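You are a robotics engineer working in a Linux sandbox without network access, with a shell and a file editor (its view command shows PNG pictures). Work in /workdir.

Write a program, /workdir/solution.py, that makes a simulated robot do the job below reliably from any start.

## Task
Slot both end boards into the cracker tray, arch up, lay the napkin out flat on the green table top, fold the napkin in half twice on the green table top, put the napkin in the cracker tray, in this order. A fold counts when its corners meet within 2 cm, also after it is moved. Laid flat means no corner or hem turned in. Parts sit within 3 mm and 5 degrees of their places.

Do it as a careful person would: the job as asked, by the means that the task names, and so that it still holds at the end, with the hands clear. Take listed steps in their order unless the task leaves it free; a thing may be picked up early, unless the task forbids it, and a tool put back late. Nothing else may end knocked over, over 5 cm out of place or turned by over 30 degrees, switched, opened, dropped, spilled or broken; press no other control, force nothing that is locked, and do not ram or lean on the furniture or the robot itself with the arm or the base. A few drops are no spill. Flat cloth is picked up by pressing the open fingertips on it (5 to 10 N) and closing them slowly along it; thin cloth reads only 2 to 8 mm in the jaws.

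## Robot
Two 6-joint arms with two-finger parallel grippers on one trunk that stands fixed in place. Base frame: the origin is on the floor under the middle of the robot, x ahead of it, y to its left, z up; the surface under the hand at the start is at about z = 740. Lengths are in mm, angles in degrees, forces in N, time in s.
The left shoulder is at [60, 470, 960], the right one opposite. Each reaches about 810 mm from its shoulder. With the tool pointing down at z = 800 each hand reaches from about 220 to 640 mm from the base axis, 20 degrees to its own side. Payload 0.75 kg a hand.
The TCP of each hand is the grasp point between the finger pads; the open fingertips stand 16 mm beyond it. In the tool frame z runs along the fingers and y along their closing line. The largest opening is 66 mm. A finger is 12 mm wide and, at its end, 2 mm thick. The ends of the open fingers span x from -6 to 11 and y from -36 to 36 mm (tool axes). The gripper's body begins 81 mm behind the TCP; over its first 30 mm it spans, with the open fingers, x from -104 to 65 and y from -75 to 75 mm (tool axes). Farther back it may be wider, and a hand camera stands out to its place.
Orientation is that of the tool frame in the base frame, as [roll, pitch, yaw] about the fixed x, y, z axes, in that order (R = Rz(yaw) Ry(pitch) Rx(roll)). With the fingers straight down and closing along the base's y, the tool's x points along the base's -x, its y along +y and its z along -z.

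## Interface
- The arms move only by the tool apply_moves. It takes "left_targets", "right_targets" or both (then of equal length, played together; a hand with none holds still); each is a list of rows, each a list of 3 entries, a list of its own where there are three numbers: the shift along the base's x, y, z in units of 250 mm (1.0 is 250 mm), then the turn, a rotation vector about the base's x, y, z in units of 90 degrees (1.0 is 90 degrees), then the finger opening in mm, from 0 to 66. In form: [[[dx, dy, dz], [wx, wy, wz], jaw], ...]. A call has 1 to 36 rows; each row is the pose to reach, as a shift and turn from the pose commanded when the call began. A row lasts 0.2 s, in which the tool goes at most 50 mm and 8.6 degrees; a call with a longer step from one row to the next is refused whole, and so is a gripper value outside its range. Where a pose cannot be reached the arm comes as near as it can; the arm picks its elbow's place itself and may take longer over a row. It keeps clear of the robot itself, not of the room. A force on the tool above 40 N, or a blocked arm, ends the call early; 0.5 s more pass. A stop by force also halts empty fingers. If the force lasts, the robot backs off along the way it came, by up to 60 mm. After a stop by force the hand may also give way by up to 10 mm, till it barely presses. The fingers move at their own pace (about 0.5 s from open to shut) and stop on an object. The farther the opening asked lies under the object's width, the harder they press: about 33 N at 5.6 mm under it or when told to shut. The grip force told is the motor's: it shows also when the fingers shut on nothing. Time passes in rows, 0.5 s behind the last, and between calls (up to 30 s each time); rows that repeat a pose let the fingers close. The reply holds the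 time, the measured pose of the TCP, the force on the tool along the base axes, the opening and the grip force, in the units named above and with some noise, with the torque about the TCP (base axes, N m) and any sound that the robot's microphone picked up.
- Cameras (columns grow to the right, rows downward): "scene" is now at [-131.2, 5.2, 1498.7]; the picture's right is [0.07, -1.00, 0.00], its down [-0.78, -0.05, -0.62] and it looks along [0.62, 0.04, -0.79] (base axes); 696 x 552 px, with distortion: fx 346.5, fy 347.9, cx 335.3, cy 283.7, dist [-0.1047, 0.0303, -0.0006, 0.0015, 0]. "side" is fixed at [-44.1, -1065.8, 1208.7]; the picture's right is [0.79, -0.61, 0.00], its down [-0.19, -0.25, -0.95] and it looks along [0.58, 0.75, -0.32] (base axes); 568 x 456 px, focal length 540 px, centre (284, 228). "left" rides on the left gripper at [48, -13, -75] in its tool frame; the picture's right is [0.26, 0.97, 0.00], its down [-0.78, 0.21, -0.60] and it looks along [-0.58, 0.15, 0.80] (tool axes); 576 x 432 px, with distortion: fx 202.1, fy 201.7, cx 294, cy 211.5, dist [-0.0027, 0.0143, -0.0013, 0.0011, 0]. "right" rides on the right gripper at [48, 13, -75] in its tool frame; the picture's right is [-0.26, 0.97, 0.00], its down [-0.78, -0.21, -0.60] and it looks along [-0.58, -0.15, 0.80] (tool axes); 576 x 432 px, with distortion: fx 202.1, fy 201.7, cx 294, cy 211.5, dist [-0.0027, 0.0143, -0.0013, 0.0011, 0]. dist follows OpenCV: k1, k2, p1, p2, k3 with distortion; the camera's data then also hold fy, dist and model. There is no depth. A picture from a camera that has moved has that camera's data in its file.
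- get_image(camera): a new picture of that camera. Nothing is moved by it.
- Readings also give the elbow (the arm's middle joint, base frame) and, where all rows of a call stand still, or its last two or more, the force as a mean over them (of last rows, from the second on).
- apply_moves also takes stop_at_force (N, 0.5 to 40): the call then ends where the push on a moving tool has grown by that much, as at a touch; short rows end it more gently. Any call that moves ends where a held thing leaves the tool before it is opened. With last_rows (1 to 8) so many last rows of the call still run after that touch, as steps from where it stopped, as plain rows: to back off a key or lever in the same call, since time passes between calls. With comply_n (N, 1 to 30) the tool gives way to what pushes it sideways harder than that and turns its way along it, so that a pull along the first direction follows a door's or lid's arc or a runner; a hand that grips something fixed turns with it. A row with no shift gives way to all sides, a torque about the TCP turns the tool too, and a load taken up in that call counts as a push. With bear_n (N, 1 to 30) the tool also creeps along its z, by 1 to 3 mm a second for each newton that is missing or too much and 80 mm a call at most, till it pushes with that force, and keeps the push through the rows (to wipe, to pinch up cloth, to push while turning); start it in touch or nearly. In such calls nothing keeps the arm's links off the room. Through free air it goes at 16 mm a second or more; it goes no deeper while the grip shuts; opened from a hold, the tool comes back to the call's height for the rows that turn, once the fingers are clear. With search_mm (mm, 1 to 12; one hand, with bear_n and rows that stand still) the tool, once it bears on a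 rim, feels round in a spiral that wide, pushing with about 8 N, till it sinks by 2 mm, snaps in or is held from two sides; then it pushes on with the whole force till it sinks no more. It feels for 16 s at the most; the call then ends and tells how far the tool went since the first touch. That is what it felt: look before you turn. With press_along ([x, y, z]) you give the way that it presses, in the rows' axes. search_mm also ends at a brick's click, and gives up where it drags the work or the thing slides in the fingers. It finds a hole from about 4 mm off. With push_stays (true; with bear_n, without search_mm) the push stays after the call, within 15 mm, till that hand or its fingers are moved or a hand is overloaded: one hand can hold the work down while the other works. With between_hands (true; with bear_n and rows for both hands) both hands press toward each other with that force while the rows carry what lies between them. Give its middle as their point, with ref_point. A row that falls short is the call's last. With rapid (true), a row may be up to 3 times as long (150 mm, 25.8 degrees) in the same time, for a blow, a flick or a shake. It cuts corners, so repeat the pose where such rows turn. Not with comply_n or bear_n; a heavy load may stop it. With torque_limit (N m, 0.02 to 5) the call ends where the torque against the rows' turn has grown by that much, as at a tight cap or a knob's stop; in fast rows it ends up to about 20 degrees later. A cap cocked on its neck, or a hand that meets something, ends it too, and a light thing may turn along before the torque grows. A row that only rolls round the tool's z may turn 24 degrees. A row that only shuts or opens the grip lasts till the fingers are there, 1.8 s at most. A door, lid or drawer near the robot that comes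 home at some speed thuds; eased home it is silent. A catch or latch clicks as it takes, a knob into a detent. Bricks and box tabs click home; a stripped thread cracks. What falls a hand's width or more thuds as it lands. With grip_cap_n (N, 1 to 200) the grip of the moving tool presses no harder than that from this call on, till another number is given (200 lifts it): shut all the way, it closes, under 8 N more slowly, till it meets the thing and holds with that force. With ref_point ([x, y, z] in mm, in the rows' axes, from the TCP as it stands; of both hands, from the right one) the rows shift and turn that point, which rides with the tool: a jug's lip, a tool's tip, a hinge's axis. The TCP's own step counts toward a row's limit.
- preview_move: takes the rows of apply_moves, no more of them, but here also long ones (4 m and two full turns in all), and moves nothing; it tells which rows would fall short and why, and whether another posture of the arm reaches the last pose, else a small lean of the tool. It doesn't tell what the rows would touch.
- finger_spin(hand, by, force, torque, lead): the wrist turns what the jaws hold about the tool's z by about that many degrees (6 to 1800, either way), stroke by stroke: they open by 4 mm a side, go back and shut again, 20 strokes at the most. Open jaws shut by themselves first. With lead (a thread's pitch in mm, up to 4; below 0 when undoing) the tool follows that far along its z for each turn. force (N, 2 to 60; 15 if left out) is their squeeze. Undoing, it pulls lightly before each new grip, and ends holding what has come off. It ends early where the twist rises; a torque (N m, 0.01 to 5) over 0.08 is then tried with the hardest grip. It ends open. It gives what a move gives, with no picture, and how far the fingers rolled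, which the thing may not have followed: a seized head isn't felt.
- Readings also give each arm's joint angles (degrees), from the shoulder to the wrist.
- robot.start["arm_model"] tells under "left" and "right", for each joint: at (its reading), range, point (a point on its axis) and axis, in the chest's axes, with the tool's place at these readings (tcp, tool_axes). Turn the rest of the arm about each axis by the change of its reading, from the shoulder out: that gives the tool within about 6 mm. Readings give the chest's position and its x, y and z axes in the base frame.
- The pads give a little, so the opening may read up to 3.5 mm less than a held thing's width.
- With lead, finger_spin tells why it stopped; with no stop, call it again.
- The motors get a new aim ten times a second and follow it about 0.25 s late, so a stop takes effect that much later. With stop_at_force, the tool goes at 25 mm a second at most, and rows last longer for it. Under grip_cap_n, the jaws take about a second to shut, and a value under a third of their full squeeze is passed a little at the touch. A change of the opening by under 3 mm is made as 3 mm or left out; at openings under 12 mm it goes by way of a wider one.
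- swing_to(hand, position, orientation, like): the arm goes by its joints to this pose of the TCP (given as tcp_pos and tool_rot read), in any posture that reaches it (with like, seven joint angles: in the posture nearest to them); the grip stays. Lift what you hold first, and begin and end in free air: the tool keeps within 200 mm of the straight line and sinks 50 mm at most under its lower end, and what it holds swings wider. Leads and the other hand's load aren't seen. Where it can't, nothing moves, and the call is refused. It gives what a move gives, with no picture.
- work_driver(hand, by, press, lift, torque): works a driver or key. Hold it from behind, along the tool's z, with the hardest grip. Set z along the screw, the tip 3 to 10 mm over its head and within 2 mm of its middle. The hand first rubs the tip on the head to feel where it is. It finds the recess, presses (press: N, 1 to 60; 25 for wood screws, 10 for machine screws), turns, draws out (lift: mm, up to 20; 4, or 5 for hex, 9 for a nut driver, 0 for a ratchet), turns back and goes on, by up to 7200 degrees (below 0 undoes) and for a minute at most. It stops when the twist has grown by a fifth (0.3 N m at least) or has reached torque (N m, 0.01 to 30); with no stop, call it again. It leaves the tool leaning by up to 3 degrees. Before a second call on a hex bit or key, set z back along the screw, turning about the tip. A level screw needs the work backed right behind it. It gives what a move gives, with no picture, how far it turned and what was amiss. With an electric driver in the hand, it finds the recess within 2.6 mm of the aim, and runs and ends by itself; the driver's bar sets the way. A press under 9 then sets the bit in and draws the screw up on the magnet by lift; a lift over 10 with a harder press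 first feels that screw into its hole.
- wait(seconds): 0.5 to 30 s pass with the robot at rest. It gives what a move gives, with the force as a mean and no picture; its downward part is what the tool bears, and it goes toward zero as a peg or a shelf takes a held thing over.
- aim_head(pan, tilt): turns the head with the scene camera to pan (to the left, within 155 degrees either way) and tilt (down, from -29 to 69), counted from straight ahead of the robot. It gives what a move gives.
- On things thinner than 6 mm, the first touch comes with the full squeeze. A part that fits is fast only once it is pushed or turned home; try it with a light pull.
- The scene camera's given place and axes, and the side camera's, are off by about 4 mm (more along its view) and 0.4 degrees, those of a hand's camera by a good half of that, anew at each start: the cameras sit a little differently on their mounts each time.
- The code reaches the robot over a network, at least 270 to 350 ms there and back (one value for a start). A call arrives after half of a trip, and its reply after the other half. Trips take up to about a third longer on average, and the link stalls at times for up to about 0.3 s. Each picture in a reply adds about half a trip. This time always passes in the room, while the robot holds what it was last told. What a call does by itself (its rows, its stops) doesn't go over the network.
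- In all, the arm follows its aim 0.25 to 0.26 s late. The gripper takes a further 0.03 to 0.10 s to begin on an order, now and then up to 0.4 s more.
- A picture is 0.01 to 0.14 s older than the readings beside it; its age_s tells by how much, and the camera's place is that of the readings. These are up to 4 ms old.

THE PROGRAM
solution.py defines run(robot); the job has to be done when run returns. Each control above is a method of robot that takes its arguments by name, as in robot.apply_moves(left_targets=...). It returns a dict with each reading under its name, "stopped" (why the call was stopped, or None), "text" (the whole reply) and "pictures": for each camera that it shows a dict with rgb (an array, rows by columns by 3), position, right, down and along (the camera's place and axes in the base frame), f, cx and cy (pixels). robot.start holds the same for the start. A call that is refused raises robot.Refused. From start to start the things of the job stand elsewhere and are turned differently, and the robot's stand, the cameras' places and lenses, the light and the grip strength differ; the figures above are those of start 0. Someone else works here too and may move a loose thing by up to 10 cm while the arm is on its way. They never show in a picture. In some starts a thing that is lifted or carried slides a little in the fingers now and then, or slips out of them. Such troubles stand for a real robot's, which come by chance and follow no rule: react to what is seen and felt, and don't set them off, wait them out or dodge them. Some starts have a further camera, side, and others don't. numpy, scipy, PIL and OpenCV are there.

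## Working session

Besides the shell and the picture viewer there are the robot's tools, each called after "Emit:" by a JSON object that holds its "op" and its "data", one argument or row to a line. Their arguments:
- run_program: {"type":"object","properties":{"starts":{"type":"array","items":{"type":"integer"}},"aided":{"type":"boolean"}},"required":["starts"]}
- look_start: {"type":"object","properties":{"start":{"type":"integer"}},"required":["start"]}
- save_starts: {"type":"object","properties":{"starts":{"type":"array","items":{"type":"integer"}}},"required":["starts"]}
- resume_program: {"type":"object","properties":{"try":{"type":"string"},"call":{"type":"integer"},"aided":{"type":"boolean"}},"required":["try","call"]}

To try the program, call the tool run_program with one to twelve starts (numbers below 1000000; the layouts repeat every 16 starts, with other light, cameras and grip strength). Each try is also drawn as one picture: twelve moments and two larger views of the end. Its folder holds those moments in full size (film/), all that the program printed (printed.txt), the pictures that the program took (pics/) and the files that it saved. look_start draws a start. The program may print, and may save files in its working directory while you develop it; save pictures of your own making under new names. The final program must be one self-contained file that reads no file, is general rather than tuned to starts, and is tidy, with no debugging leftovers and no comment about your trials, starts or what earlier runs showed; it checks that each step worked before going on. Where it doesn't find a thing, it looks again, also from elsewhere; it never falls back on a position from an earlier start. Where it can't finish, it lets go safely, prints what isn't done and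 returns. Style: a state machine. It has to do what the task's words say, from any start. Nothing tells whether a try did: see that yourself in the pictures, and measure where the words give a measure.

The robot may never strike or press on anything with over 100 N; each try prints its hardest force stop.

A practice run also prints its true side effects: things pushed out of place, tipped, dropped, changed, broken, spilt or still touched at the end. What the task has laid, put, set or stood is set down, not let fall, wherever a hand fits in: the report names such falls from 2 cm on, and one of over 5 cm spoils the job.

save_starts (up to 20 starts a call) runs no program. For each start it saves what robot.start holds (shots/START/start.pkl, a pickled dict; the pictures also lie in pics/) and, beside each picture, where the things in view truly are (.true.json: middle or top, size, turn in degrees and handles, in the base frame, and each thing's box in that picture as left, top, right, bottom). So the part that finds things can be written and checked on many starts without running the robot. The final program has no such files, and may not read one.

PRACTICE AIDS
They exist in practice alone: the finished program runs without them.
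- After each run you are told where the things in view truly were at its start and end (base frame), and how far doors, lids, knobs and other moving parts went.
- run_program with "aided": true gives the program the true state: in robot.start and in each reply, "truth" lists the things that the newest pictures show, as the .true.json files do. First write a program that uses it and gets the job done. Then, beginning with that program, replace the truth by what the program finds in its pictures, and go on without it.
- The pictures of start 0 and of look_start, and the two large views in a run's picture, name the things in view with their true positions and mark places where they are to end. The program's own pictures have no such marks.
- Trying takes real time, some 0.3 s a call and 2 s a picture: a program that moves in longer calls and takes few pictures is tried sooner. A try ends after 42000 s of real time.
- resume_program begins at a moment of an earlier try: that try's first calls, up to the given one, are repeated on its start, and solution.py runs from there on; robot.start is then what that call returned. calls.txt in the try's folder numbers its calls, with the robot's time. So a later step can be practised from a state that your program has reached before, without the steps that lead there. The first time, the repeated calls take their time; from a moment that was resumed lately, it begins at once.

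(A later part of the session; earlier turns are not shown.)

View /workdir/v/a.png

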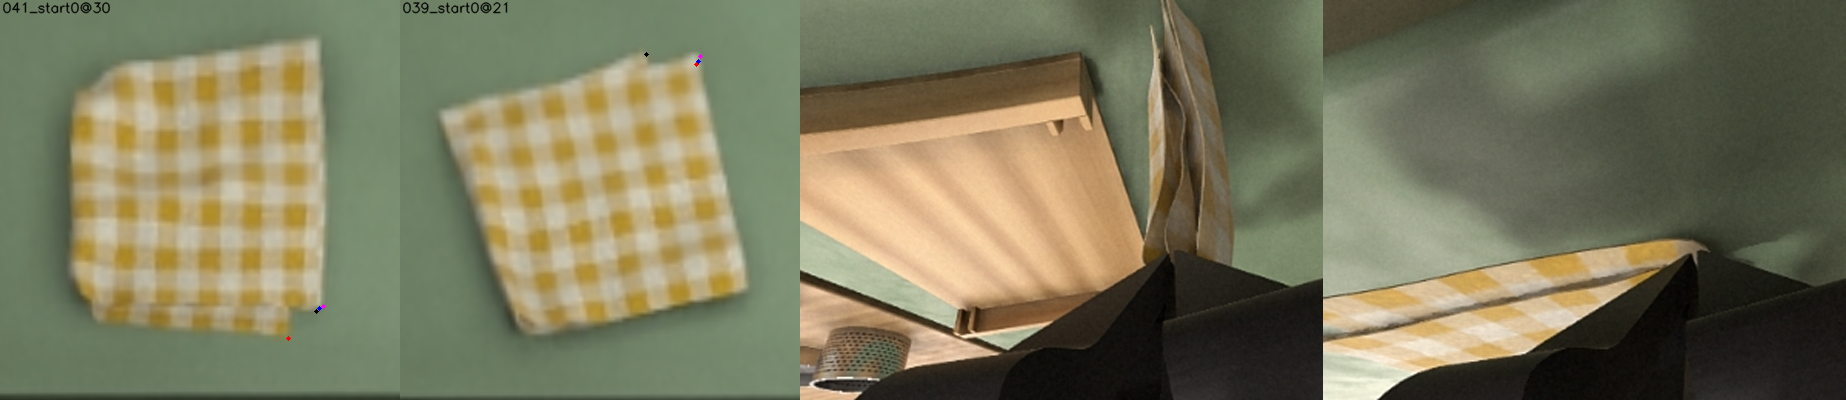

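```bash
cd /workdir; wc -l src/*.py dev/*.py
```

```text
   122 src/a_geom.py
   286 src/b_fit.py
   244 src/c_robot.py
   204 src/d_survey.py
   215 src/e_reach.py
   210 src/f_boards.py
   124 src/g_cloth.py
   349 src/h_plans.py
   152 src/i_hands.py
   215 src/j_job.py
    50 dev/base0.py
    74 dev/common.py
     9 dev/dry.py
    31 dev/dummy.py
    34 dev/e1.py
    26 dev/e10.py
    22 dev/e11.py
     2 dev/e12.py
     3 dev/e13.py
    16 dev/e14.py
    12 dev/e15.py
    18 dev/e16.py
    30 dev/e17.py
     8 dev/e18.py
     8 dev/e19.py
    61 dev/e2.py
    17 dev/e20.py
    10 dev/e21.py
    14 dev/e22.py
     3 dev/e23.py
     3 dev/e24.py
    12 dev/e25.py
    11 dev/e26.py
    23 dev/e3.py
    12 dev/e4.py
    10 dev/e5.py
    10 dev/e6.py
    22 dev/e7.py
    13 dev/e8.py
    11 dev/e9.py
    49 dev/harness.py
     7 dev/hc.py
   121 dev/lab.py
    13 dev/lg.py
     9 dev/m.py
     7 dev/m2.py
    18 dev/models0.py
    31 dev/mv.py
     6 dev/p.py
    29 dev/t1.py
     8 dev/t10.py
    15 dev/t11.py
    16 dev/t12.py
    13 dev/t13.py
     9 dev/t14.py
    15 dev/t15.py
    13 dev/t16.py
    14 dev/t17.py
     8 dev/t18.py
    15 dev/t19.py
    16 dev/t2.py
    12 dev/t20.py
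     9 dev/t21.py
    11 dev/t22.py
    40 dev/t23.py
     7 dev/t24.py
    10 dev/t25.py
     9 dev/t26.py
     6 dev/t27.py
     4 dev/t28.py
     9 dev/t29.py
    14 dev/t3.py
    14 dev/t30.py
     8 dev/t31.py
     8 dev/t32.py
    19 dev/t33.py
    16 dev/t34.py
    13 dev/t35.py
    16 dev/t36.py
    19 dev/t37.py
    15 dev/t38.py
     8 dev/t39.py
    21 dev/t4.py
    15 dev/t40.py
    17 dev/t5.py
    41 dev/t6.py
    35 dev/t7.py
    44 dev/t8.py
    12 dev/t9.py
    70 dev/trace.py
     6 dev/tx.py
    20 dev/u.py
    54 dev/v.py
    15 dev/zz.py
  3745 total
```

```bash
cd /workdir; cat src/a_geom.py src/c_robot.py
```

```text
"""Assembles the cracker tray, lays the napkin flat, folds it twice and puts it in the tray."""
import itertools
import math

import cv2
import numpy as np
from scipy import ndimage, optimize, spatial
from scipy.spatial.transform import Rotation

# ---------------------------------------------------------------- geometry (mm, degrees)

TABLE_Z = 740.0
UP = np.array([0.0, 0.0, 1.0])


def unit(v):
    v = np.asarray(v, float)
    return v / max(np.linalg.norm(v), 1e-9)


def heading(angle):
    """Level unit vector at this angle from the base's x."""
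    return np.array([math.cos(math.radians(angle)), math.sin(math.radians(angle)), 0.0])


def bearing(v):
    return math.degrees(math.atan2(v[1], v[0]))


def wrap(angle, period=360.0):
    return (angle + period / 2) % period - period / 2


def turn(vector):
    """Rotation matrix of a rotation vector."""
    return cv2.Rodrigues(np.radians(np.asarray(vector, float)))[0]


def turn_vector(matrix):
    return Rotation.from_matrix(matrix).as_rotvec(degrees=True)


def rot_x(angle):
    c, s = math.cos(math.radians(angle)), math.sin(math.radians(angle))
    return np.array([[1, 0, 0], [0, c, -s], [0, s, c]])


def rot_y(angle):
    c, s = math.cos(math.radians(angle)), math.sin(math.radians(angle))
    return np.array([[c, 0, s], [0, 1, 0], [-s, 0, c]])


def rot_z(angle):
    c, s = math.cos(math.radians(angle)), math.sin(math.radians(angle))
    return np.array([[c, -s, 0], [s, c, 0], [0, 0, 1]])


def pose(position=(0, 0, 0), rotation=None):
    out = np.eye(4)
    out[:3, 3] = position
    if rotation is not None:
        out[:3, :3] = rotation
    return out


def inverse(T):
    return pose(-T[:3, :3].T @ T[:3, 3], T[:3, :3].T)


def apply(T, points):
    return np.asarray(points, float) @ T[:3, :3].T + T[:3, 3]


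def shifted(T, shift):
    return pose(T[:3, 3] + shift, T[:3, :3])


def blend(A, B, part):
    """The pose this part of the way from A to B."""
    swing = turn_vector(B[:3, :3] @ A[:3, :3].T)
    return pose(A[:3, 3] + part * (B[:3, 3] - A[:3, 3]), turn(part * swing) @ A[:3, :3])


def apart(A, B):
    """Distance and angle between two poses."""
    return np.linalg.norm(A[:3, 3] - B[:3, 3]), np.linalg.norm(turn_vector(A[:3, :3] @ B[:3, :3].T))


def yaw_of(T):
    return bearing(T[:3, 0])


# ---------------------------------------------------------------- arm kinematics

SHOULDER = {"left": np.array([60.0, 470.0, 960.0]), "right": np.array([60.0, -470.0, 960.0])}
UPPER_ARM = np.array([60.0, 0.0, 300.0])
FOREARM, WRIST_TO_TCP, TIP = 300.0, 199.7, 16.0
JOINT_LOW = np.array([-175.0, -104.0, 14.0, -175.0, -105.0, -175.0])
JOINT_HIGH = np.array([175.0, 70.0, 178.0, 175.0, 126.0, 175.0])


def forward(hand, q):
    upper = rot_z(q[0]) @ rot_y(q[1])
    fore = upper @ rot_y(q[2])
    tool = fore @ rot_z(q[3]) @ rot_y(q[4]) @ rot_z(q[5])
    return pose(SHOULDER[hand] + upper @ UPPER_ARM + FOREARM * fore[:, 2] + WRIST_TO_TCP * tool[:, 2], tool)


def joints_for(hand, T):
    """Joint angles (elbow up, wrist unflipped) for a tool pose, or None beyond the arm's length."""
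    wrist = T[:3, 3] - WRIST_TO_TCP * T[:3, 2] - SHOULDER[hand]
    upper, crank = np.linalg.norm(UPPER_ARM), math.degrees(math.atan2(UPPER_ARM[0], UPPER_ARM[2]))
    cosine = (wrist @ wrist - upper ** 2 - FOREARM ** 2) / (2 * upper * FOREARM)
    if abs(cosine) > 1:
        return None
    bend = math.acos(cosine)
    rise = math.atan2(math.hypot(wrist[0], wrist[1]), wrist[2]) - math.atan2(
        FOREARM * math.sin(bend), upper + FOREARM * cosine)
    q = [bearing(wrist), math.degrees(rise) - crank, math.degrees(bend) + crank]
    M = (rot_z(q[0]) @ rot_y(q[1] + q[2])).T @ T[:3, :3]
    return np.array(q + [bearing(M[:, 2]), math.degrees(math.acos(np.clip(M[2, 2], -1, 1))),
                         bearing([-M[2, 0], M[2, 1]])])


# ---------------------------------------------------------------- the robot

class Setback(Exception):
    """A step did not work out; the state machine looks again and decides what to do."""


JOINT_AXES = (2, 1, 1, 2, 1, 2)
PAD_X = 4.2
CAMERA_AT = np.array([48.0, 0.0, -75.0])
BLADE = np.vstack([box([-1.0, 9.4], [0.0, 0.8], [TIP]),
                   [[-17.2, 4.4, -30], [22.5, 4.4, -30], [-13.0, 20.0, -30], [17.4, 23.5, -30]]])
FINGER_COVER = [np.vstack([box([-1, 10], [0, 2], [TIP]), box([-25], [6, 12], [-54]),
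                           box([22], [4, 24], [-32]), box([24], [4, 30], [-62])]),
                np.vstack([box([-25, 22], [6, 58], [-70, -40]), box([31], [8, 44], [-70, -46])])]
HAND_COVER = [box([-35, 65], [-78, 78], [-125, -68]), box([-110, 40], [-35, 35], [-215, -100])]


def command_for(q, side):
    """What the soft joints must be told so as to stand at q, on this side (-1 to 1) of their dead bands."""
    upper = rot_y(q[1])
    fore = upper @ rot_y(q[2])
    levers = np.array([upper[0] @ UPPER_ARM, FOREARM * fore[0, 2],
                       WRIST_TO_TCP * (fore @ rot_z(q[3]) @ rot_y(q[4]))[0, 2]]) / FOREARM
    shoulder, elbow = levers @ [1.0, 0.7, 0.3], levers @ [0.0, 1.0, 0.45]
    return q - [0, shoulder, 0.68 * elbow, 0, 0, 0] + side * [0.25, 0.18 + 0.43 * abs(shoulder), 0.5, 0.15, 0.22, 0.2]


def finger_parts(parts, gap):
    return [(part + [0, gap / 2, 0]) * [1, side, 1] for side in (1, -1) for part in parts]


def tool_pose(point, yaw, lean=0.0, toward=None):
    """The tool with its x toward the bearing yaw and its fingers leaning toward another (or the same) bearing."""
    toward = yaw if toward is None else toward
    return pose(point, turn(-heading(toward + 90) * lean) @ rot_z(yaw + 180) @ rot_y(180))


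def tool_yaw(T):
    """The yaw that tool_pose was given for this pose."""
    axis = np.cross(T[:3, 2], -UP)
    return yaw_of(turn(unit(axis) * math.degrees(math.acos(np.clip(-T[2, 2], -1, 1)))) @ T[:3, :3])


def viewing_pose(target, eye, yaw, slant=0.0):
    """The tool with its camera at eye and the target this many degrees off the fingers' line, toward the tool's -x."""
    start = tool_pose((0, 0, 0), yaw, -slant, yaw + 180)[:3, :3]
    have, want = start @ rot_y(-slant)[:, 2], unit(np.asarray(target) - eye)
    rotation = turn(unit(np.cross(have, want)) * math.degrees(math.acos(np.clip(have @ want, -1, 1)))) @ start
    return pose(eye - rotation @ CAMERA_AT, rotation)


def camera_pose(picture):
    u, _, v = np.linalg.svd(np.column_stack([picture["right"], picture["down"], picture["along"]]))
    return pose(picture["position"], u @ v)


class Arm:
    """One arm: its readings, and what is known about the errors in them."""

    def __init__(self, name, reply):
        self.name, self.jaw, self.scooping = name, 66.0, False
        self.offsets, self.mount = np.zeros(6), np.eye(4)
        self.side, self.floor = np.zeros(6), 0.0
        self.read(reply)

    def read(self, reply):
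        rotation = Rotation.from_euler("xyz", reply[self.name + "_tool_rot"], degrees=True).as_matrix()
        self.reading = pose(reply[self.name + "_tcp_pos"], rotation)
        self.gap, self.force = reply[self.name + "_finger_gap"], np.array(reply[self.name + "_force"], float)
        told = np.delete(reply[self.name + "_joint angles"], 2) * ([-1, 1, 1, -1, 1, -1] if self.name == "left" else 1)
        exact = joints_for(self.name, self.reading)
        self.q = exact if exact is not None and np.abs(exact - told).max() < 1.5 else told

    @property
    def pose(self):
        return forward(self.name, self.q + self.offsets)

    @property
    def tip(self):
        return apply(self.pose, [PAD_X, 0, TIP])

    def joints(self, T):
        q = joints_for(self.name, T)
        if q is None:
            raise Setback(f"a pose is out of the {self.name} arm's reach")
        return q - self.offsets

    def lead(self, rows):
        """The poses to command for rows of (joint angles, opening), each joint led through its dead band."""
        last, commands = self.q, []
        for q, jaw in rows:
            push = np.clip(np.abs(q - last) / 0.08 - 0.5, 0, 1)
            self.side, last = self.side + push * (np.sign(q - last) - self.side), np.where(push > 0, q, last)
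            commands.append((forward(self.name, command_for(q, self.side)), jaw))
        return commands

    def slack(self, T):
        """Degrees left to the nearest joint's end or the wrist's straight posture; below 0 out of reach."""
        q = joints_for(self.name, T)
        if q is None:
            return -90.0
        q = q - self.offsets
        return min(np.min(q - JOINT_LOW), np.min(JOINT_HIGH - q), q[4] - 8.0)

    def nearest(self, T):
        """This pose, leaning outward as much as it takes to bring it within reach."""
        axis = -heading(bearing(T[:3, 3] - SHOULDER[self.name]) + 90)
        leaning = (pose(T[:3, 3], turn(axis * lean) @ T[:3, :3]) for lean in (0, 4, 8, -8, 14, -14, 22, 32))
        return next((P for P in leaning if self.slack(P) > 1), T)

    def route(self, A, B):
        """Poses from A to B that turn about the vertical, the way that the wrist allows."""
        a, b = self.joints(A), self.joints(B)
        likely = (b - a) @ [1, 0, 0, -0.5, 0, -1]
        swing, poses = likely + wrap(tool_yaw(B) - tool_yaw(A) - likely), [A]
        for part in (0.2, 0.4, 0.6, 0.8):
            T = blend(A @ pose(rotation=A[:3, :3].T @ rot_z(part * swing) @ A[:3, :3]),
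                      B @ pose(rotation=B[:3, :3].T @ rot_z((part - 1) * swing) @ B[:3, :3]), part)
            inward, plain = heading(bearing(SHOULDER[self.name] - T[:3, 3])), a + part * (b - a)
            nearer = (shifted(T, inward * step) for step in (0, 15, 30, 60, 90))
            poses.append(next((P for P in nearer if self.slack(P) > 1 and np.abs(self.joints(P) - plain).max() < 60),
                              forward(self.name, plain + self.offsets)))
        return poses + [B]

    def covers(self):
        """Convex hulls round the arm's links, in the base frame."""
        q = self.q + self.offsets
        upper = pose(SHOULDER[self.name], rot_z(q[0]) @ rot_y(q[1]))
        fore = upper @ pose(UPPER_ARM, rot_y(q[2]))
        return ([apply(upper, box([-35, 35], [-55, 55], [-60, 330])),
                 apply(fore, box([-35, 35], [-50, 50], [-90, 130])), apply(fore, box([-38, 38], [-35, 35], [130, 330]))]
                + [apply(self.pose, part) for part in HAND_COVER + finger_parts(FINGER_COVER, self.gap)])


class Rig:
    """Moves the arms to true poses and takes pictures with calibrated cameras."""

    def __init__(self, robot):
        self.robot = robot
        self.left, self.right = Arm("left", robot.start), Arm("right", robot.start)
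        self.head_error, self.head_doubt = np.eye(4), (5.0, 0.4)

    def call(self, control, **arguments):
        try:
            reply = getattr(self.robot, control)(**arguments)
        except self.robot.Refused as refusal:
            raise Setback(f"{control} was refused: {refusal}") from None
        if "left_tcp_pos" in reply:
            self.left.read(reply)
            self.right.read(reply)
        return reply

    def look(self, arm=None, shift=1.0, twist=0.4):
        """A picture from an arm's camera, or from the scene camera."""
        name = "scene" if arm is None else arm.name
        picture = self.call("get_image", camera=name)["pictures"][name]
        if arm is None:
            shot = Shot(picture, Frame(camera_pose(picture) @ self.head_error, Play(*self.head_doubt)))
        else:
            hand = Frame(arm.pose, Play(shift, twist))
            shot = Shot(picture, Frame(inverse(arm.reading) @ camera_pose(picture) @ arm.mount, parent=hand))
            shot.hand = hand
            for part in finger_parts(FINGER_COVER, arm.gap):
                shot.hide(apply(arm.pose, part), 3)
        for other in (self.left, self.right):
            for part in other.covers() if other is not arm else ():
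                shot.hide(part, 2)
        shot.trim_hidden()
        return shot

    def play(self, tracks, **options):
        """Runs rows (joint angles, opening) per arm, with long steps parted and in as many calls as it takes."""
        commands = {arm: [(forward(arm.name, command_for(arm.q, arm.side)), arm.jaw)] for arm in tracks}
        for rows in zip(*[arm.lead(rows) for arm, rows in tracks.items()]):
            count = math.ceil(max(np.max(np.divide(apart(done[-1][0], T), [48.0, 8.3]), initial=0.1)
                                  for done, (T, _) in zip(commands.values(), rows)))
            for done, (T, jaw) in zip(commands.values(), rows):
                done += [(blend(done[-1][0], T, (k + 1) / count), jaw) for k in range(count)]
        for first in range(0, max(map(len, commands.values())) - 1, 36):
            parts = {arm: rows[first:first + 37] for arm, rows in commands.items()}
            reply = self.call("apply_moves", **options, **{arm.name + "_targets": [
                [((T[:3, 3] - start[:3, 3]) / 250).tolist(), (turn_vector(T[:3, :3] @ start[:3, :3].T) / 90).tolist(), float(jaw)]
                for T, jaw in rows] for arm, ((start, _), *rows) in parts.items()})
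            for arm, rows in parts.items():
                arm.jaw = rows[-1][1]
            if reply["stopped"] or any(apart(arm.reading, rows[-1][0])[0] > 70 for arm, rows in parts.items()):
                break
        return reply

    def move(self, paths, jaw=None, speed=170.0, hold=0, by_joints=False, **options):
        """Moves arms together along paths of true poses, at this many mm a second at most."""
        paths = {arm: [arm.pose] + (path if isinstance(path, list) else [path]) for arm, path in paths.items()}
        tracks = {arm: [] for arm in paths}
        for leg in range(1, len(next(iter(paths.values())))):
            curves = {arm: self.curve(arm, *path[leg - 1:leg + 1], by_joints) for arm, path in paths.items()}
            count = max(self.row_count(arm, curve, speed) for arm, curve in curves.items())
            for arm, curve in curves.items():
                opening = arm.jaw if jaw is None else jaw.get(arm, arm.jaw) if isinstance(jaw, dict) else jaw
                tracks[arm] += [(curve((k + 1) / count), opening) for k in range(count)]
        return self.play({arm: rows + rows[-1:] * hold for arm, rows in tracks.items()}, **options)

    @staticmethod
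    def curve(arm, A, B, by_joints):
        if by_joints:
            a, b = arm.joints(A), arm.joints(B)
            return lambda part: a + part * (b - a)
        return lambda part: arm.joints(blend(A, B, part))

    @staticmethod
    def row_count(arm, curve, speed):
        poses = [forward(arm.name, curve(part)) for part in np.linspace(0, 1, 7)]
        length, angle = 6 * np.max([apart(a, b) for a, b in zip(poses, poses[1:])], axis=0)
        return max(math.ceil(length / min(speed * 0.2, 36.0)), math.ceil(angle / 6.2), 1)

    def settle(self, goals, within=1.5, tries=2):
        """Corrects the arms until they stand this close to their goals."""
        for _ in range(tries):
            off = {arm: T for arm, T in goals.items() if np.dot(apart(arm.pose, T), [1.0, 1.5]) > within}
            if off:
                self.move(off, speed=80)

    def travel(self, goals, jaw=None, height=900.0):
        """Takes arms to poses by way of a safe height."""
        paths = {}
        for arm, goal in goals.items():
            paths[arm] = arm.route(*(self.raised(arm, T, height) for T in (arm.pose, goal))) + [goal]
        reply = self.move(paths, jaw, by_joints=True)
        for arm, goal in goals.items():
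            if reply["stopped"] or apart(arm.pose, goal)[0] > 30:
                raise Setback(f"the {arm.name} arm did not arrive")

    @staticmethod
    def raised(arm, T, height):
        for part in (1.0, 0.75, 0.5, 0.25):
            higher = shifted(T, UP * part * max(height - T[2, 3], 0))
            if arm.slack(higher) > 0:
                return higher
        return T

    def grip(self, arms, jaw, **options):
        """Opens or shuts the fingers where the hands stand."""
        return self.play({arm: [(arm.q, jaw)] * 2 for arm in arms}, **options)
```

```bash
cd /workdir; cat src/e_reach.py src/g_cloth.py
```

```text
# ---------------------------------------------------------------- the table at one look, and where the hands can go

PLATFORM_X, PLATFORM_TOP, NEAREST_TOUCH, LOW_THINGS = 176.0, 828.0, 230.0, 68.0
DOWN = [0.0, 0.0, -1.0]
PINCH_GAP, STROKE_GAP, SCOOP_GAP, FULL_GAP = 46.0, 12.0, 50.0, 66.0


def tip_pose(point, yaw, lean=0.0, toward=None):
    """Like tool_pose, for the point between the fingertips."""
    return tool_pose(point, yaw, lean, toward) @ pose([-PAD_X, 0, -TIP])


def touch_pose(point, yaw, lean, toward, gap):
    """Like tool_pose, for the lowest part of the fingertips."""
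    rotation = tool_pose((0, 0, 0), yaw, lean, toward)[:3, :3]
    ends = box([-1.0, 9.4], [-gap / 2, gap / 2], [TIP]) @ rotation.T
    return pose(point - ends[ends[:, 2] < ends[:, 2].min() + 0.3].mean(axis=0), rotation)


def tip_of(T):
    return apply(T, [PAD_X, 0, TIP])


def tilt_of(T):
    """By how many degrees the fingertip on the tool's +y side stands higher than the other."""
    return math.degrees(math.asin(T[2, 1]))


def about_tips(T, swing):
    """The pose turned about its fingertips by a rotation vector."""
    return pose(tip_of(T) + turn(swing) @ (T[:3, 3] - tip_of(T)), turn(swing) @ T[:3, :3])


def tipped(T, angle):
    """The pose with its tilt grown by this angle."""
    return about_tips(T, unit(np.cross(T[:3, 1], UP)) * angle)


def hand_points(gap):
    """Points on the outside of the hand behind the fingertips, in the tool's axes."""
    half, carriers = gap / 2, min(gap / 2 + 56, 75)
    return np.vstack([box([-8, 16], [-half - 11, half + 11], [-5]), box([-17, 23], [-half - 24, half + 24], [-30]),
                      box([-25, 31], [-carriers, 0, carriers], [-48]), box([70], [-25, 0, 25], [-72, -110]),
                      box([-35, 15, 62], [-76, -38, 0, 38, 76], [-78, -110]),
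                      box([-106, -70], [-35, 0, 35], [-92, -130, -170, -215])])


def depth_in(mask):
    """For each cell, how many cells it lies inside the mask; below 0 outside."""
    return ndimage.distance_transform_edt(mask) - ndimage.distance_transform_edt(~mask)


def cloth_mask(shot, chart, z, allowed):
    """The chart's cells that the gingham covers: its yellow checks and what is not green round them."""
    pixels = chart.pixels(shot, z)
    red, yellow, light = (shot.sample(image, pixels) for image in (shot.red, shot.yellow, shot.light))
    other = (red > 0.095) & (red < 0.42) & (light * np.exp(red) > 0.8) & shot.clear(pixels) & allowed
    checks = other & (yellow > 0.3)
    pale = other & (red < 0.24) & (light > 0.7)
    near = 18 / chart.cell
    other = grown(grown(other, 2), -2)
    parts = patches(grown(checks & grown(pale, near), 1.9 * near) & grown(other, -2))
    if not parts:
        return None
    core = max(parts, key=lambda part: np.sum(part & checks))
    if np.sum(core & checks) * chart.cell ** 2 < 250:
        return None
    return ndimage.binary_fill_holes(grown(core, 3) & other)


class Table:
    """The table top in a picture of the scene camera: the napkin, the free space and the height of all else."""

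    def __init__(self, shot, tray):
        self.chart = chart = Chart((60, 960), (-760, 760), 2.0)
        green, top = table_region(shot, chart)
        pixels = chart.pixels(shot, TABLE_Z)
        light, self.yellow = shot.sample(shot.light, pixels), shot.sample(shot.yellow, pixels)
        self.red = shot.sample(shot.rgb[..., 0], pixels) / shot.table_rgb[0]
        lit = (green & (light > 0.8)).sum(axis=1)
        self.near = chart.x[np.argmax(lit > 0.45 * np.maximum(green.sum(axis=1), 200)), 0]
        top &= chart.x >= self.near
        rim = apply(tray, box([-127, 127], [-130, 130], [0, 45]))
        beside = ~chart.polygon(np.vstack([rim, shot.on_level(shot.pixels(rim))]))
        self.cloth = cloth_mask(shot, chart, TABLE_Z + 1, grown(top, 12) & beside)
        free = green | ~shot.clear(pixels) | (False if self.cloth is None else grown(self.cloth, 4))
        free = grown(grown(free, 4), -4) & beside & top
        front = (chart.x < self.near + 8) & (chart.y < chart.y[top].max() - 10)
        self.berth = chart.cell * depth_in(free | front & beside)
        depth = chart.cell * ndimage.distance_transform_edt(~(free | front))
        paper = grown(grown(~free & (self.yellow < -0.09) & (light > 0.85), -3), 24)
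        height = np.where(paper | ~top, np.minimum(3.3 * depth, 280), np.minimum(8 * depth, LOW_THINGS))
        height[~beside] = LOW_THINGS
        height[chart.polygon(apply(tray, box([-112, 112], [-107, 107], [0])))] = TRAY_FLOOR
        height[chart.x < PLATFORM_X] = PLATFORM_TOP - TABLE_Z
        self.height = TABLE_Z + ndimage.maximum_filter(height, 7)

    def at(self, image, points):
        cells = np.clip(self.chart.cells(points).round().astype(int), 0, np.array(image.shape) - 1)
        return image[cells[..., 0], cells[..., 1]]

    def admits(self, T, gap):
        """Whether a hand at this pose keeps clear of the table and of what stands on it."""
        points = apply(T, hand_points(gap))
        return np.all(points[:, 2] > self.at(self.height, points) + 4)

    def crowding(self, points, margin, front):
        """By how many mm each set of points comes too near to other things, and reaches over this front line."""
        return (np.maximum(margin - self.at(self.berth, points).min(axis=-1), 0),
                np.maximum(front - points[..., 0].min(axis=-1), 0))

    def bears(self, arm, T, gap):
        """The arm's slack for setting the fingertips down in this pose; below 0 if it cannot."""
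        if tip_of(T)[0] < max(NEAREST_TOUCH, self.near + 4):
            return -1.0
        slack = min(arm.slack(T), arm.slack(shifted(T, UP * 45))) - 3
        return slack if slack < 0 or self.admits(T, gap) else -1.0

    def stances(self, arm, point, along, gap=PINCH_GAP):
        """(cost, pose) for both open fingertips on the table about a point, closing along a bearing."""
        found = []
        for yaw, lean in itertools.product((along + 90, along - 90), range(-40, 41, 5)):
            T = touch_pose(np.array([point[0], point[1], TABLE_Z]), yaw, lean, yaw, gap)
            slack = self.bears(arm, T, gap)
            if slack > 0:
                found.append(((lean / 25) ** 2 + effort(arm, T, slack), T))
        return found

    def scoops(self, arm, point, inward):
        """(cost, pose) for fingers that point inward, the lower one under an edge that stands up at a point."""
        found = []
        for lean, side, skew in itertools.product((42, 36, 30), (90, -90), (0, -15, 15, -30, 30)):
            toward = bearing(inward) + skew
            T = touch_pose(np.array([point[0], point[1], TABLE_Z]), toward + side, lean, toward, SCOOP_GAP)
            slack = min(self.bears(arm, T, SCOOP_GAP), arm.slack(backed(T)) - 3)
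            if slack > 0:
                found.append(((42 - lean) / 10 + (skew / 20) ** 2 + effort(arm, T, slack), T))
        return found

    def holds(self, arm, point, yaw, aim, last, twist):
        """(cost, pose) for the shut fingertips at a point in the air, best pointing along aim, coming from the last pose."""
        found, outward = [], bearing(np.asarray(point) - SHOULDER[arm.name])
        roll, low, upright = arm.joints(last)[5], point[2] < TABLE_Z + 25, aim[2] < -0.99
        leans = [(0, 0, 0)] + [(0, lean, outward + side) for lean in range(8, 81, 8)
                               for side in (0, -35, 35, -70, 70, -120, 120, 180) if abs(side) < 60 or lean < 40]
        if upright:
            leans += [(off, lean, yaw + off + side) for lean in range(6, 49, 6) for side in (0, 180)
                      for off in ({0, -twist, twist, -twist / 2, twist / 2} if low else (0,))]
        else:
            leans += [(0, lean, bearing(aim) + side) for lean in range(10, 51, 8) for side in (0, -20, 20)]
        for off, lean, toward in leans:
            T = tip_pose(point, yaw + off, lean, toward)
            slack = arm.slack(T)
            if slack > 4 and abs(arm.joints(T)[5] - roll) < 120 and self.admits(T, PINCH_GAP if low and upright else 12):
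                found.append((math.degrees(math.acos(min(T[:3, 2] @ aim, 1))) / 30 + abs(off) / 40 + apart(T, last)[1] / 60
                              + max(14 - slack, 0) / 4 + 2 * (low and upright and askew(T)), T))
        return found

    def carry(self, start, stations, twist=0.0):
        """Paths of poses from the start poses through stations (per arm: fingertip point, yaw and aim), or None."""
        paths, last = {arm: [] for arm in start}, start
        for station in stations:
            found = best_together({arm: self.holds(arm, *station[arm], last[arm], twist) for arm in start}, 12)
            if found is None or any(arm.slack(blend(last[arm], T, part)) < 1
                                    for arm, T in found[1].items() for part in (0.25, 0.5, 0.75)):
                return None
            last = found[1]
            for arm, T in last.items():
                paths[arm].append(T)
        return paths

    def strokes(self, arm, start, end):
        """(cost, first pose) for fingertips that slide over the table from one point to another."""
        found = []
        outward = bearing(max(start - SHOULDER[arm.name], end - SHOULDER[arm.name], key=np.linalg.norm))
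        for off, lean, side in itertools.product((0, -40, 40, -80, 80), range(0, 55, 9), (0, -45, 45, 180)):
            first = touch_pose(start, outward + 180 + off, lean, outward + side, STROKE_GAP)
            slack = self.bears(arm, shifted(first, end - start), STROKE_GAP) if lean or not side else -1.0
            for part in (0, 0.5):
                slack = slack if slack < 0 else min(slack, self.bears(arm, shifted(first, part * (end - start)), STROKE_GAP))
            if slack > 0:
                found.append(((lean / 25) ** 2 + (off / 90) ** 2 + max(11 - slack, 0) / 6, first))
        return found


def backed(T):
    """The pose drawn back along its fingers."""
    return T @ pose([0, 0, -55])


def effort(arm, T, slack):
    """A cost for a pose near the end of the arm's reach or of its wrist's roll."""
    return max(11 - slack, 0) / 6 + (max(abs(arm.joints(T)[5]) - 100, 0) / 50) ** 2


def askew(T):
    return abs(tilt_of(T)) > 0.6


def hands_apart(poses, gap):
    if len(poses) < 2:
        return True
    return (math.dist(*(apply(T, [0, 0, -WRIST_TO_TCP]) for T in poses)) > 185
            and spatial.distance.cdist(*(apply(T, hand_points(gap)) for T in poses)).min() > 34)


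def best_together(options, gap):
    """The cheapest (cost, pose per arm) of each arm's options with which the hands keep apart, or None."""
    lists = [sorted(found, key=lambda option: option[0])[:24] for found in options.values()]
    for choice in sorted(itertools.product(*lists), key=lambda choice: sum(option[0] for option in choice)):
        if hands_apart([option[1] for option in choice], gap):
            return sum(option[0] for option in choice), {arm: option[1] for arm, option in zip(options, choice)}
    return None


# ---------------------------------------------------------------- the napkin as the scene camera shows it

SIDE, CHECK_PERIOD = 340.0, 29.4


class Cloth:
    """The napkin's outline on the table, the four straight sides that fit it best, and the run of its checks."""

    def __init__(self, table):
        self.chart = table.chart
        self.outline = self.find_outline(table)
        mask = np.zeros(table.cloth.shape, np.uint8)
        mask = cv2.fillPoly(mask, [np.round(self.chart.cells(self.outline)[:, ::-1] * 16).astype(np.int32)], 1, shift=4) > 0
        self.points = self.chart.place(np.argwhere(mask))
        self.share = cv2.contourArea(self.outline[:, :2].astype(np.float32)) / SIDE ** 2
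        self.middle = self.points.mean(axis=0)
        self.depth = self.chart.cell * (depth_in(mask) - np.where(mask, 1, 0))
        self.hull = np.sort(spatial.ConvexHull(self.outline[:, :2]).vertices)
        self.grain = self.find_grain(table.yellow, mask)
        self.corners, self.ragged = self.fit_sides()
        self.lengths = np.linalg.norm(np.roll(self.corners, -1, axis=0) - self.corners, axis=1)
        self.blunt = spatial.distance.cdist(self.corners, self.outline).min(axis=1)
        self.peaks = self.outline[(self.outline @ (self.corners - np.roll(self.corners, 2, axis=0)).T).argmax(axis=0)]
        self.skew = np.linalg.norm(self.corners[0] - self.corners[2]) - np.linalg.norm(self.corners[1] - self.corners[3])

    def find_outline(self, table):
        """Points round the cloth, counter-clockwise, where the picture's red falls off most steeply."""
        contour = max(cv2.findContours(table.cloth.astype(np.uint8), cv2.RETR_LIST, cv2.CHAIN_APPROX_NONE)[0], key=len)
        contour = contour[:, 0, ::-1].copy()
        rough = self.chart.place(contour if cv2.contourArea(contour, oriented=True) > 0 else contour[::-1])
        rough = ndimage.gaussian_filter1d(rough, 1.0, axis=0, mode="wrap")
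        outward = np.cross(ndimage.gaussian_filter1d(rough, 2.0, axis=0, order=1, mode="wrap"), UP)
        outward /= np.linalg.norm(outward, axis=1, keepdims=True) + 1e-9
        steps = np.arange(-8.0, 4.1)
        red = self.chart.value(table.red, (rough[:, None] + steps[:, None] * outward[:, None]).reshape(-1, 3))
        fall = np.maximum(-np.diff(red.reshape(len(rough), -1), axis=1), 0) ** 2 + 1e-5
        fall = ndimage.gaussian_filter1d(fall, 1.0, axis=0, mode="wrap")
        return rough + outward * (fall @ (steps[1:] - 0.5) / fall.sum(axis=1))[:, None]

    def find_grain(self, yellow, mask):
        """Per cell a complex number: its angle is four times the checks' bearing, its size (to 1) how plain they are."""
        window = ndimage.find_objects(mask.astype(np.uint8))[0]
        inside, x, y = grown(mask, -1)[window], self.chart.x[window], self.chart.y[window]

        def mean(image):
            return cv2.GaussianBlur((image * inside).astype(np.float32), (0, 0), 17 / self.chart.cell)

        weight = mean(1.0) + 1e-3
        signal, grain = yellow[window] - mean(yellow[window]) / weight, np.zeros(mask.shape, complex)
        for angle in range(0, 180, 10):
            phase = 2 * math.pi / CHECK_PERIOD * (x * heading(angle)[0] + y * heading(angle)[1])
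            power = mean(signal * np.cos(phase)) ** 2 + mean(signal * np.sin(phase)) ** 2
            grain[window] += power * np.exp(4j * math.radians(angle))
        grain[window] /= weight * mean(signal ** 2) + 1e-6
        return grain

    def fit_sides(self):
        """Corners (counter-clockwise from near right), and how far the outline strays from the side after each."""
        yaw = wrap(cv2.minAreaRect(self.outline[self.hull, :2].astype(np.float32))[2], 90)
        normals = np.array([heading(yaw - 90 + 90 * k) for k in range(4)])
        behind = (self.outline @ normals.T).max(axis=0) - self.outline @ normals.T
        lines, ragged = [], []
        for k, normal in enumerate(normals):
            along = np.cross(UP, normal)
            points = self.outline[behind.argmin(axis=1) == k]
            if len(points) < 8:
                points = self.outline[np.argsort(behind[:, k])[:8]]
            u, v = points @ along, points @ normal
            slope, level = 0.0, np.percentile(v, 70)
            for scale in (12, 6, 3, 2):
                slope, level = np.polyfit(u, v, 1, w=1 / (1 + ((v - slope * u - level) / scale) ** 2))
            slope = np.clip(slope, -0.6, 0.6)
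            lines.append(np.r_[(normal - slope * along)[:2], level])
            ragged.append(np.percentile(np.abs(v - slope * u - level), 97))
        lines = np.array(lines)
        corners = [np.linalg.solve(lines[[k - 1, k], :2], lines[[k - 1, k], 2]) for k in range(4)]
        return np.c_[corners, np.full(4, TABLE_Z)], np.array(ragged)

    @property
    def nearly_open(self):
        return self.share > 0.8 and self.lengths.min() > 260 and self.blunt.max() < 45

    def flaws(self, front):
        """How far the napkin is from lying flat and square behind this front line; under 1 it does."""
        return max((SIDE - self.lengths.min()) / 8, self.blunt.max() / 10, self.ragged.max() / 8, abs(self.skew) / 14,
                   (1 - self.share) / 0.03, (front + 8 - self.outline[:, 0].min()) / 4)

    def tips(self):
        """Indices of the outline's points at which its convex hull turns."""
        kept = self.hull
        while len(kept) > 3:
            before, here, after = (self.outline[np.roll(kept, step)] for step in (1, 0, -1))
            areas = np.cross(here - before, after - here)[:, 2]
            if np.min(areas / np.linalg.norm(after - before, axis=1)) > 6:
                break
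            kept = np.delete(kept, np.argmin(areas / np.linalg.norm(after - before, axis=1)))
        return kept

    def edges(self, leading):
        """(cost, start, end) of stretches of the outline, counter-clockwise; the more like a whole hem, the cheaper."""
        found = []
        for i, j in itertools.permutations(self.tips(), 2):
            a, b = self.outline[i], self.outline[j]
            length, along = np.linalg.norm(b - a), unit(b - a)
            outward = np.cross(along, UP)
            off = (np.roll(self.outline, -i, axis=0)[:(j - i) % len(self.outline) + 1] - a) @ outward
            if not 140 < length < 420 or off.max() > 50:
                continue
            strip = a + np.linspace(0.1, 0.9, 12)[:, None] * (b - a) - 16 * outward
            turned = (self.grain * np.exp(-4j * math.radians(bearing(along)))).real
            beyond = np.mean(np.abs((self.points[::7] - (a + b) / 2) @ along) > length / 2 + 10)
            found.append((abs(length - SIDE) / (20 if self.nearly_open else 45) + np.mean(np.maximum(off, -0.6 * off)) / 5 + 6 * beyond
                          + 2.5 * (1 - min(self.chart.value(turned, strip).mean(), 1)) + 2 * max(outward @ leading, 0), a, b))
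        return sorted(found, key=lambda edge: edge[0])

    def spot(self, target, along, gap, margin):
        """The point nearest the target at which both open fingertips stand this far inside the outline."""
        steps = np.arange(-90, 91, 2.0)
        points = (target + np.stack(np.meshgrid(steps, steps, [0.0]), axis=-1)).reshape(-1, 3)
        depth = [self.chart.value(self.depth, points + part * gap / 2 * heading(along)) for part in (-1, 0, 1)]
        points = points[np.min(depth, axis=0) >= margin]
        return points[np.linalg.norm(points - target, axis=1).argmin()] if len(points) else None
```

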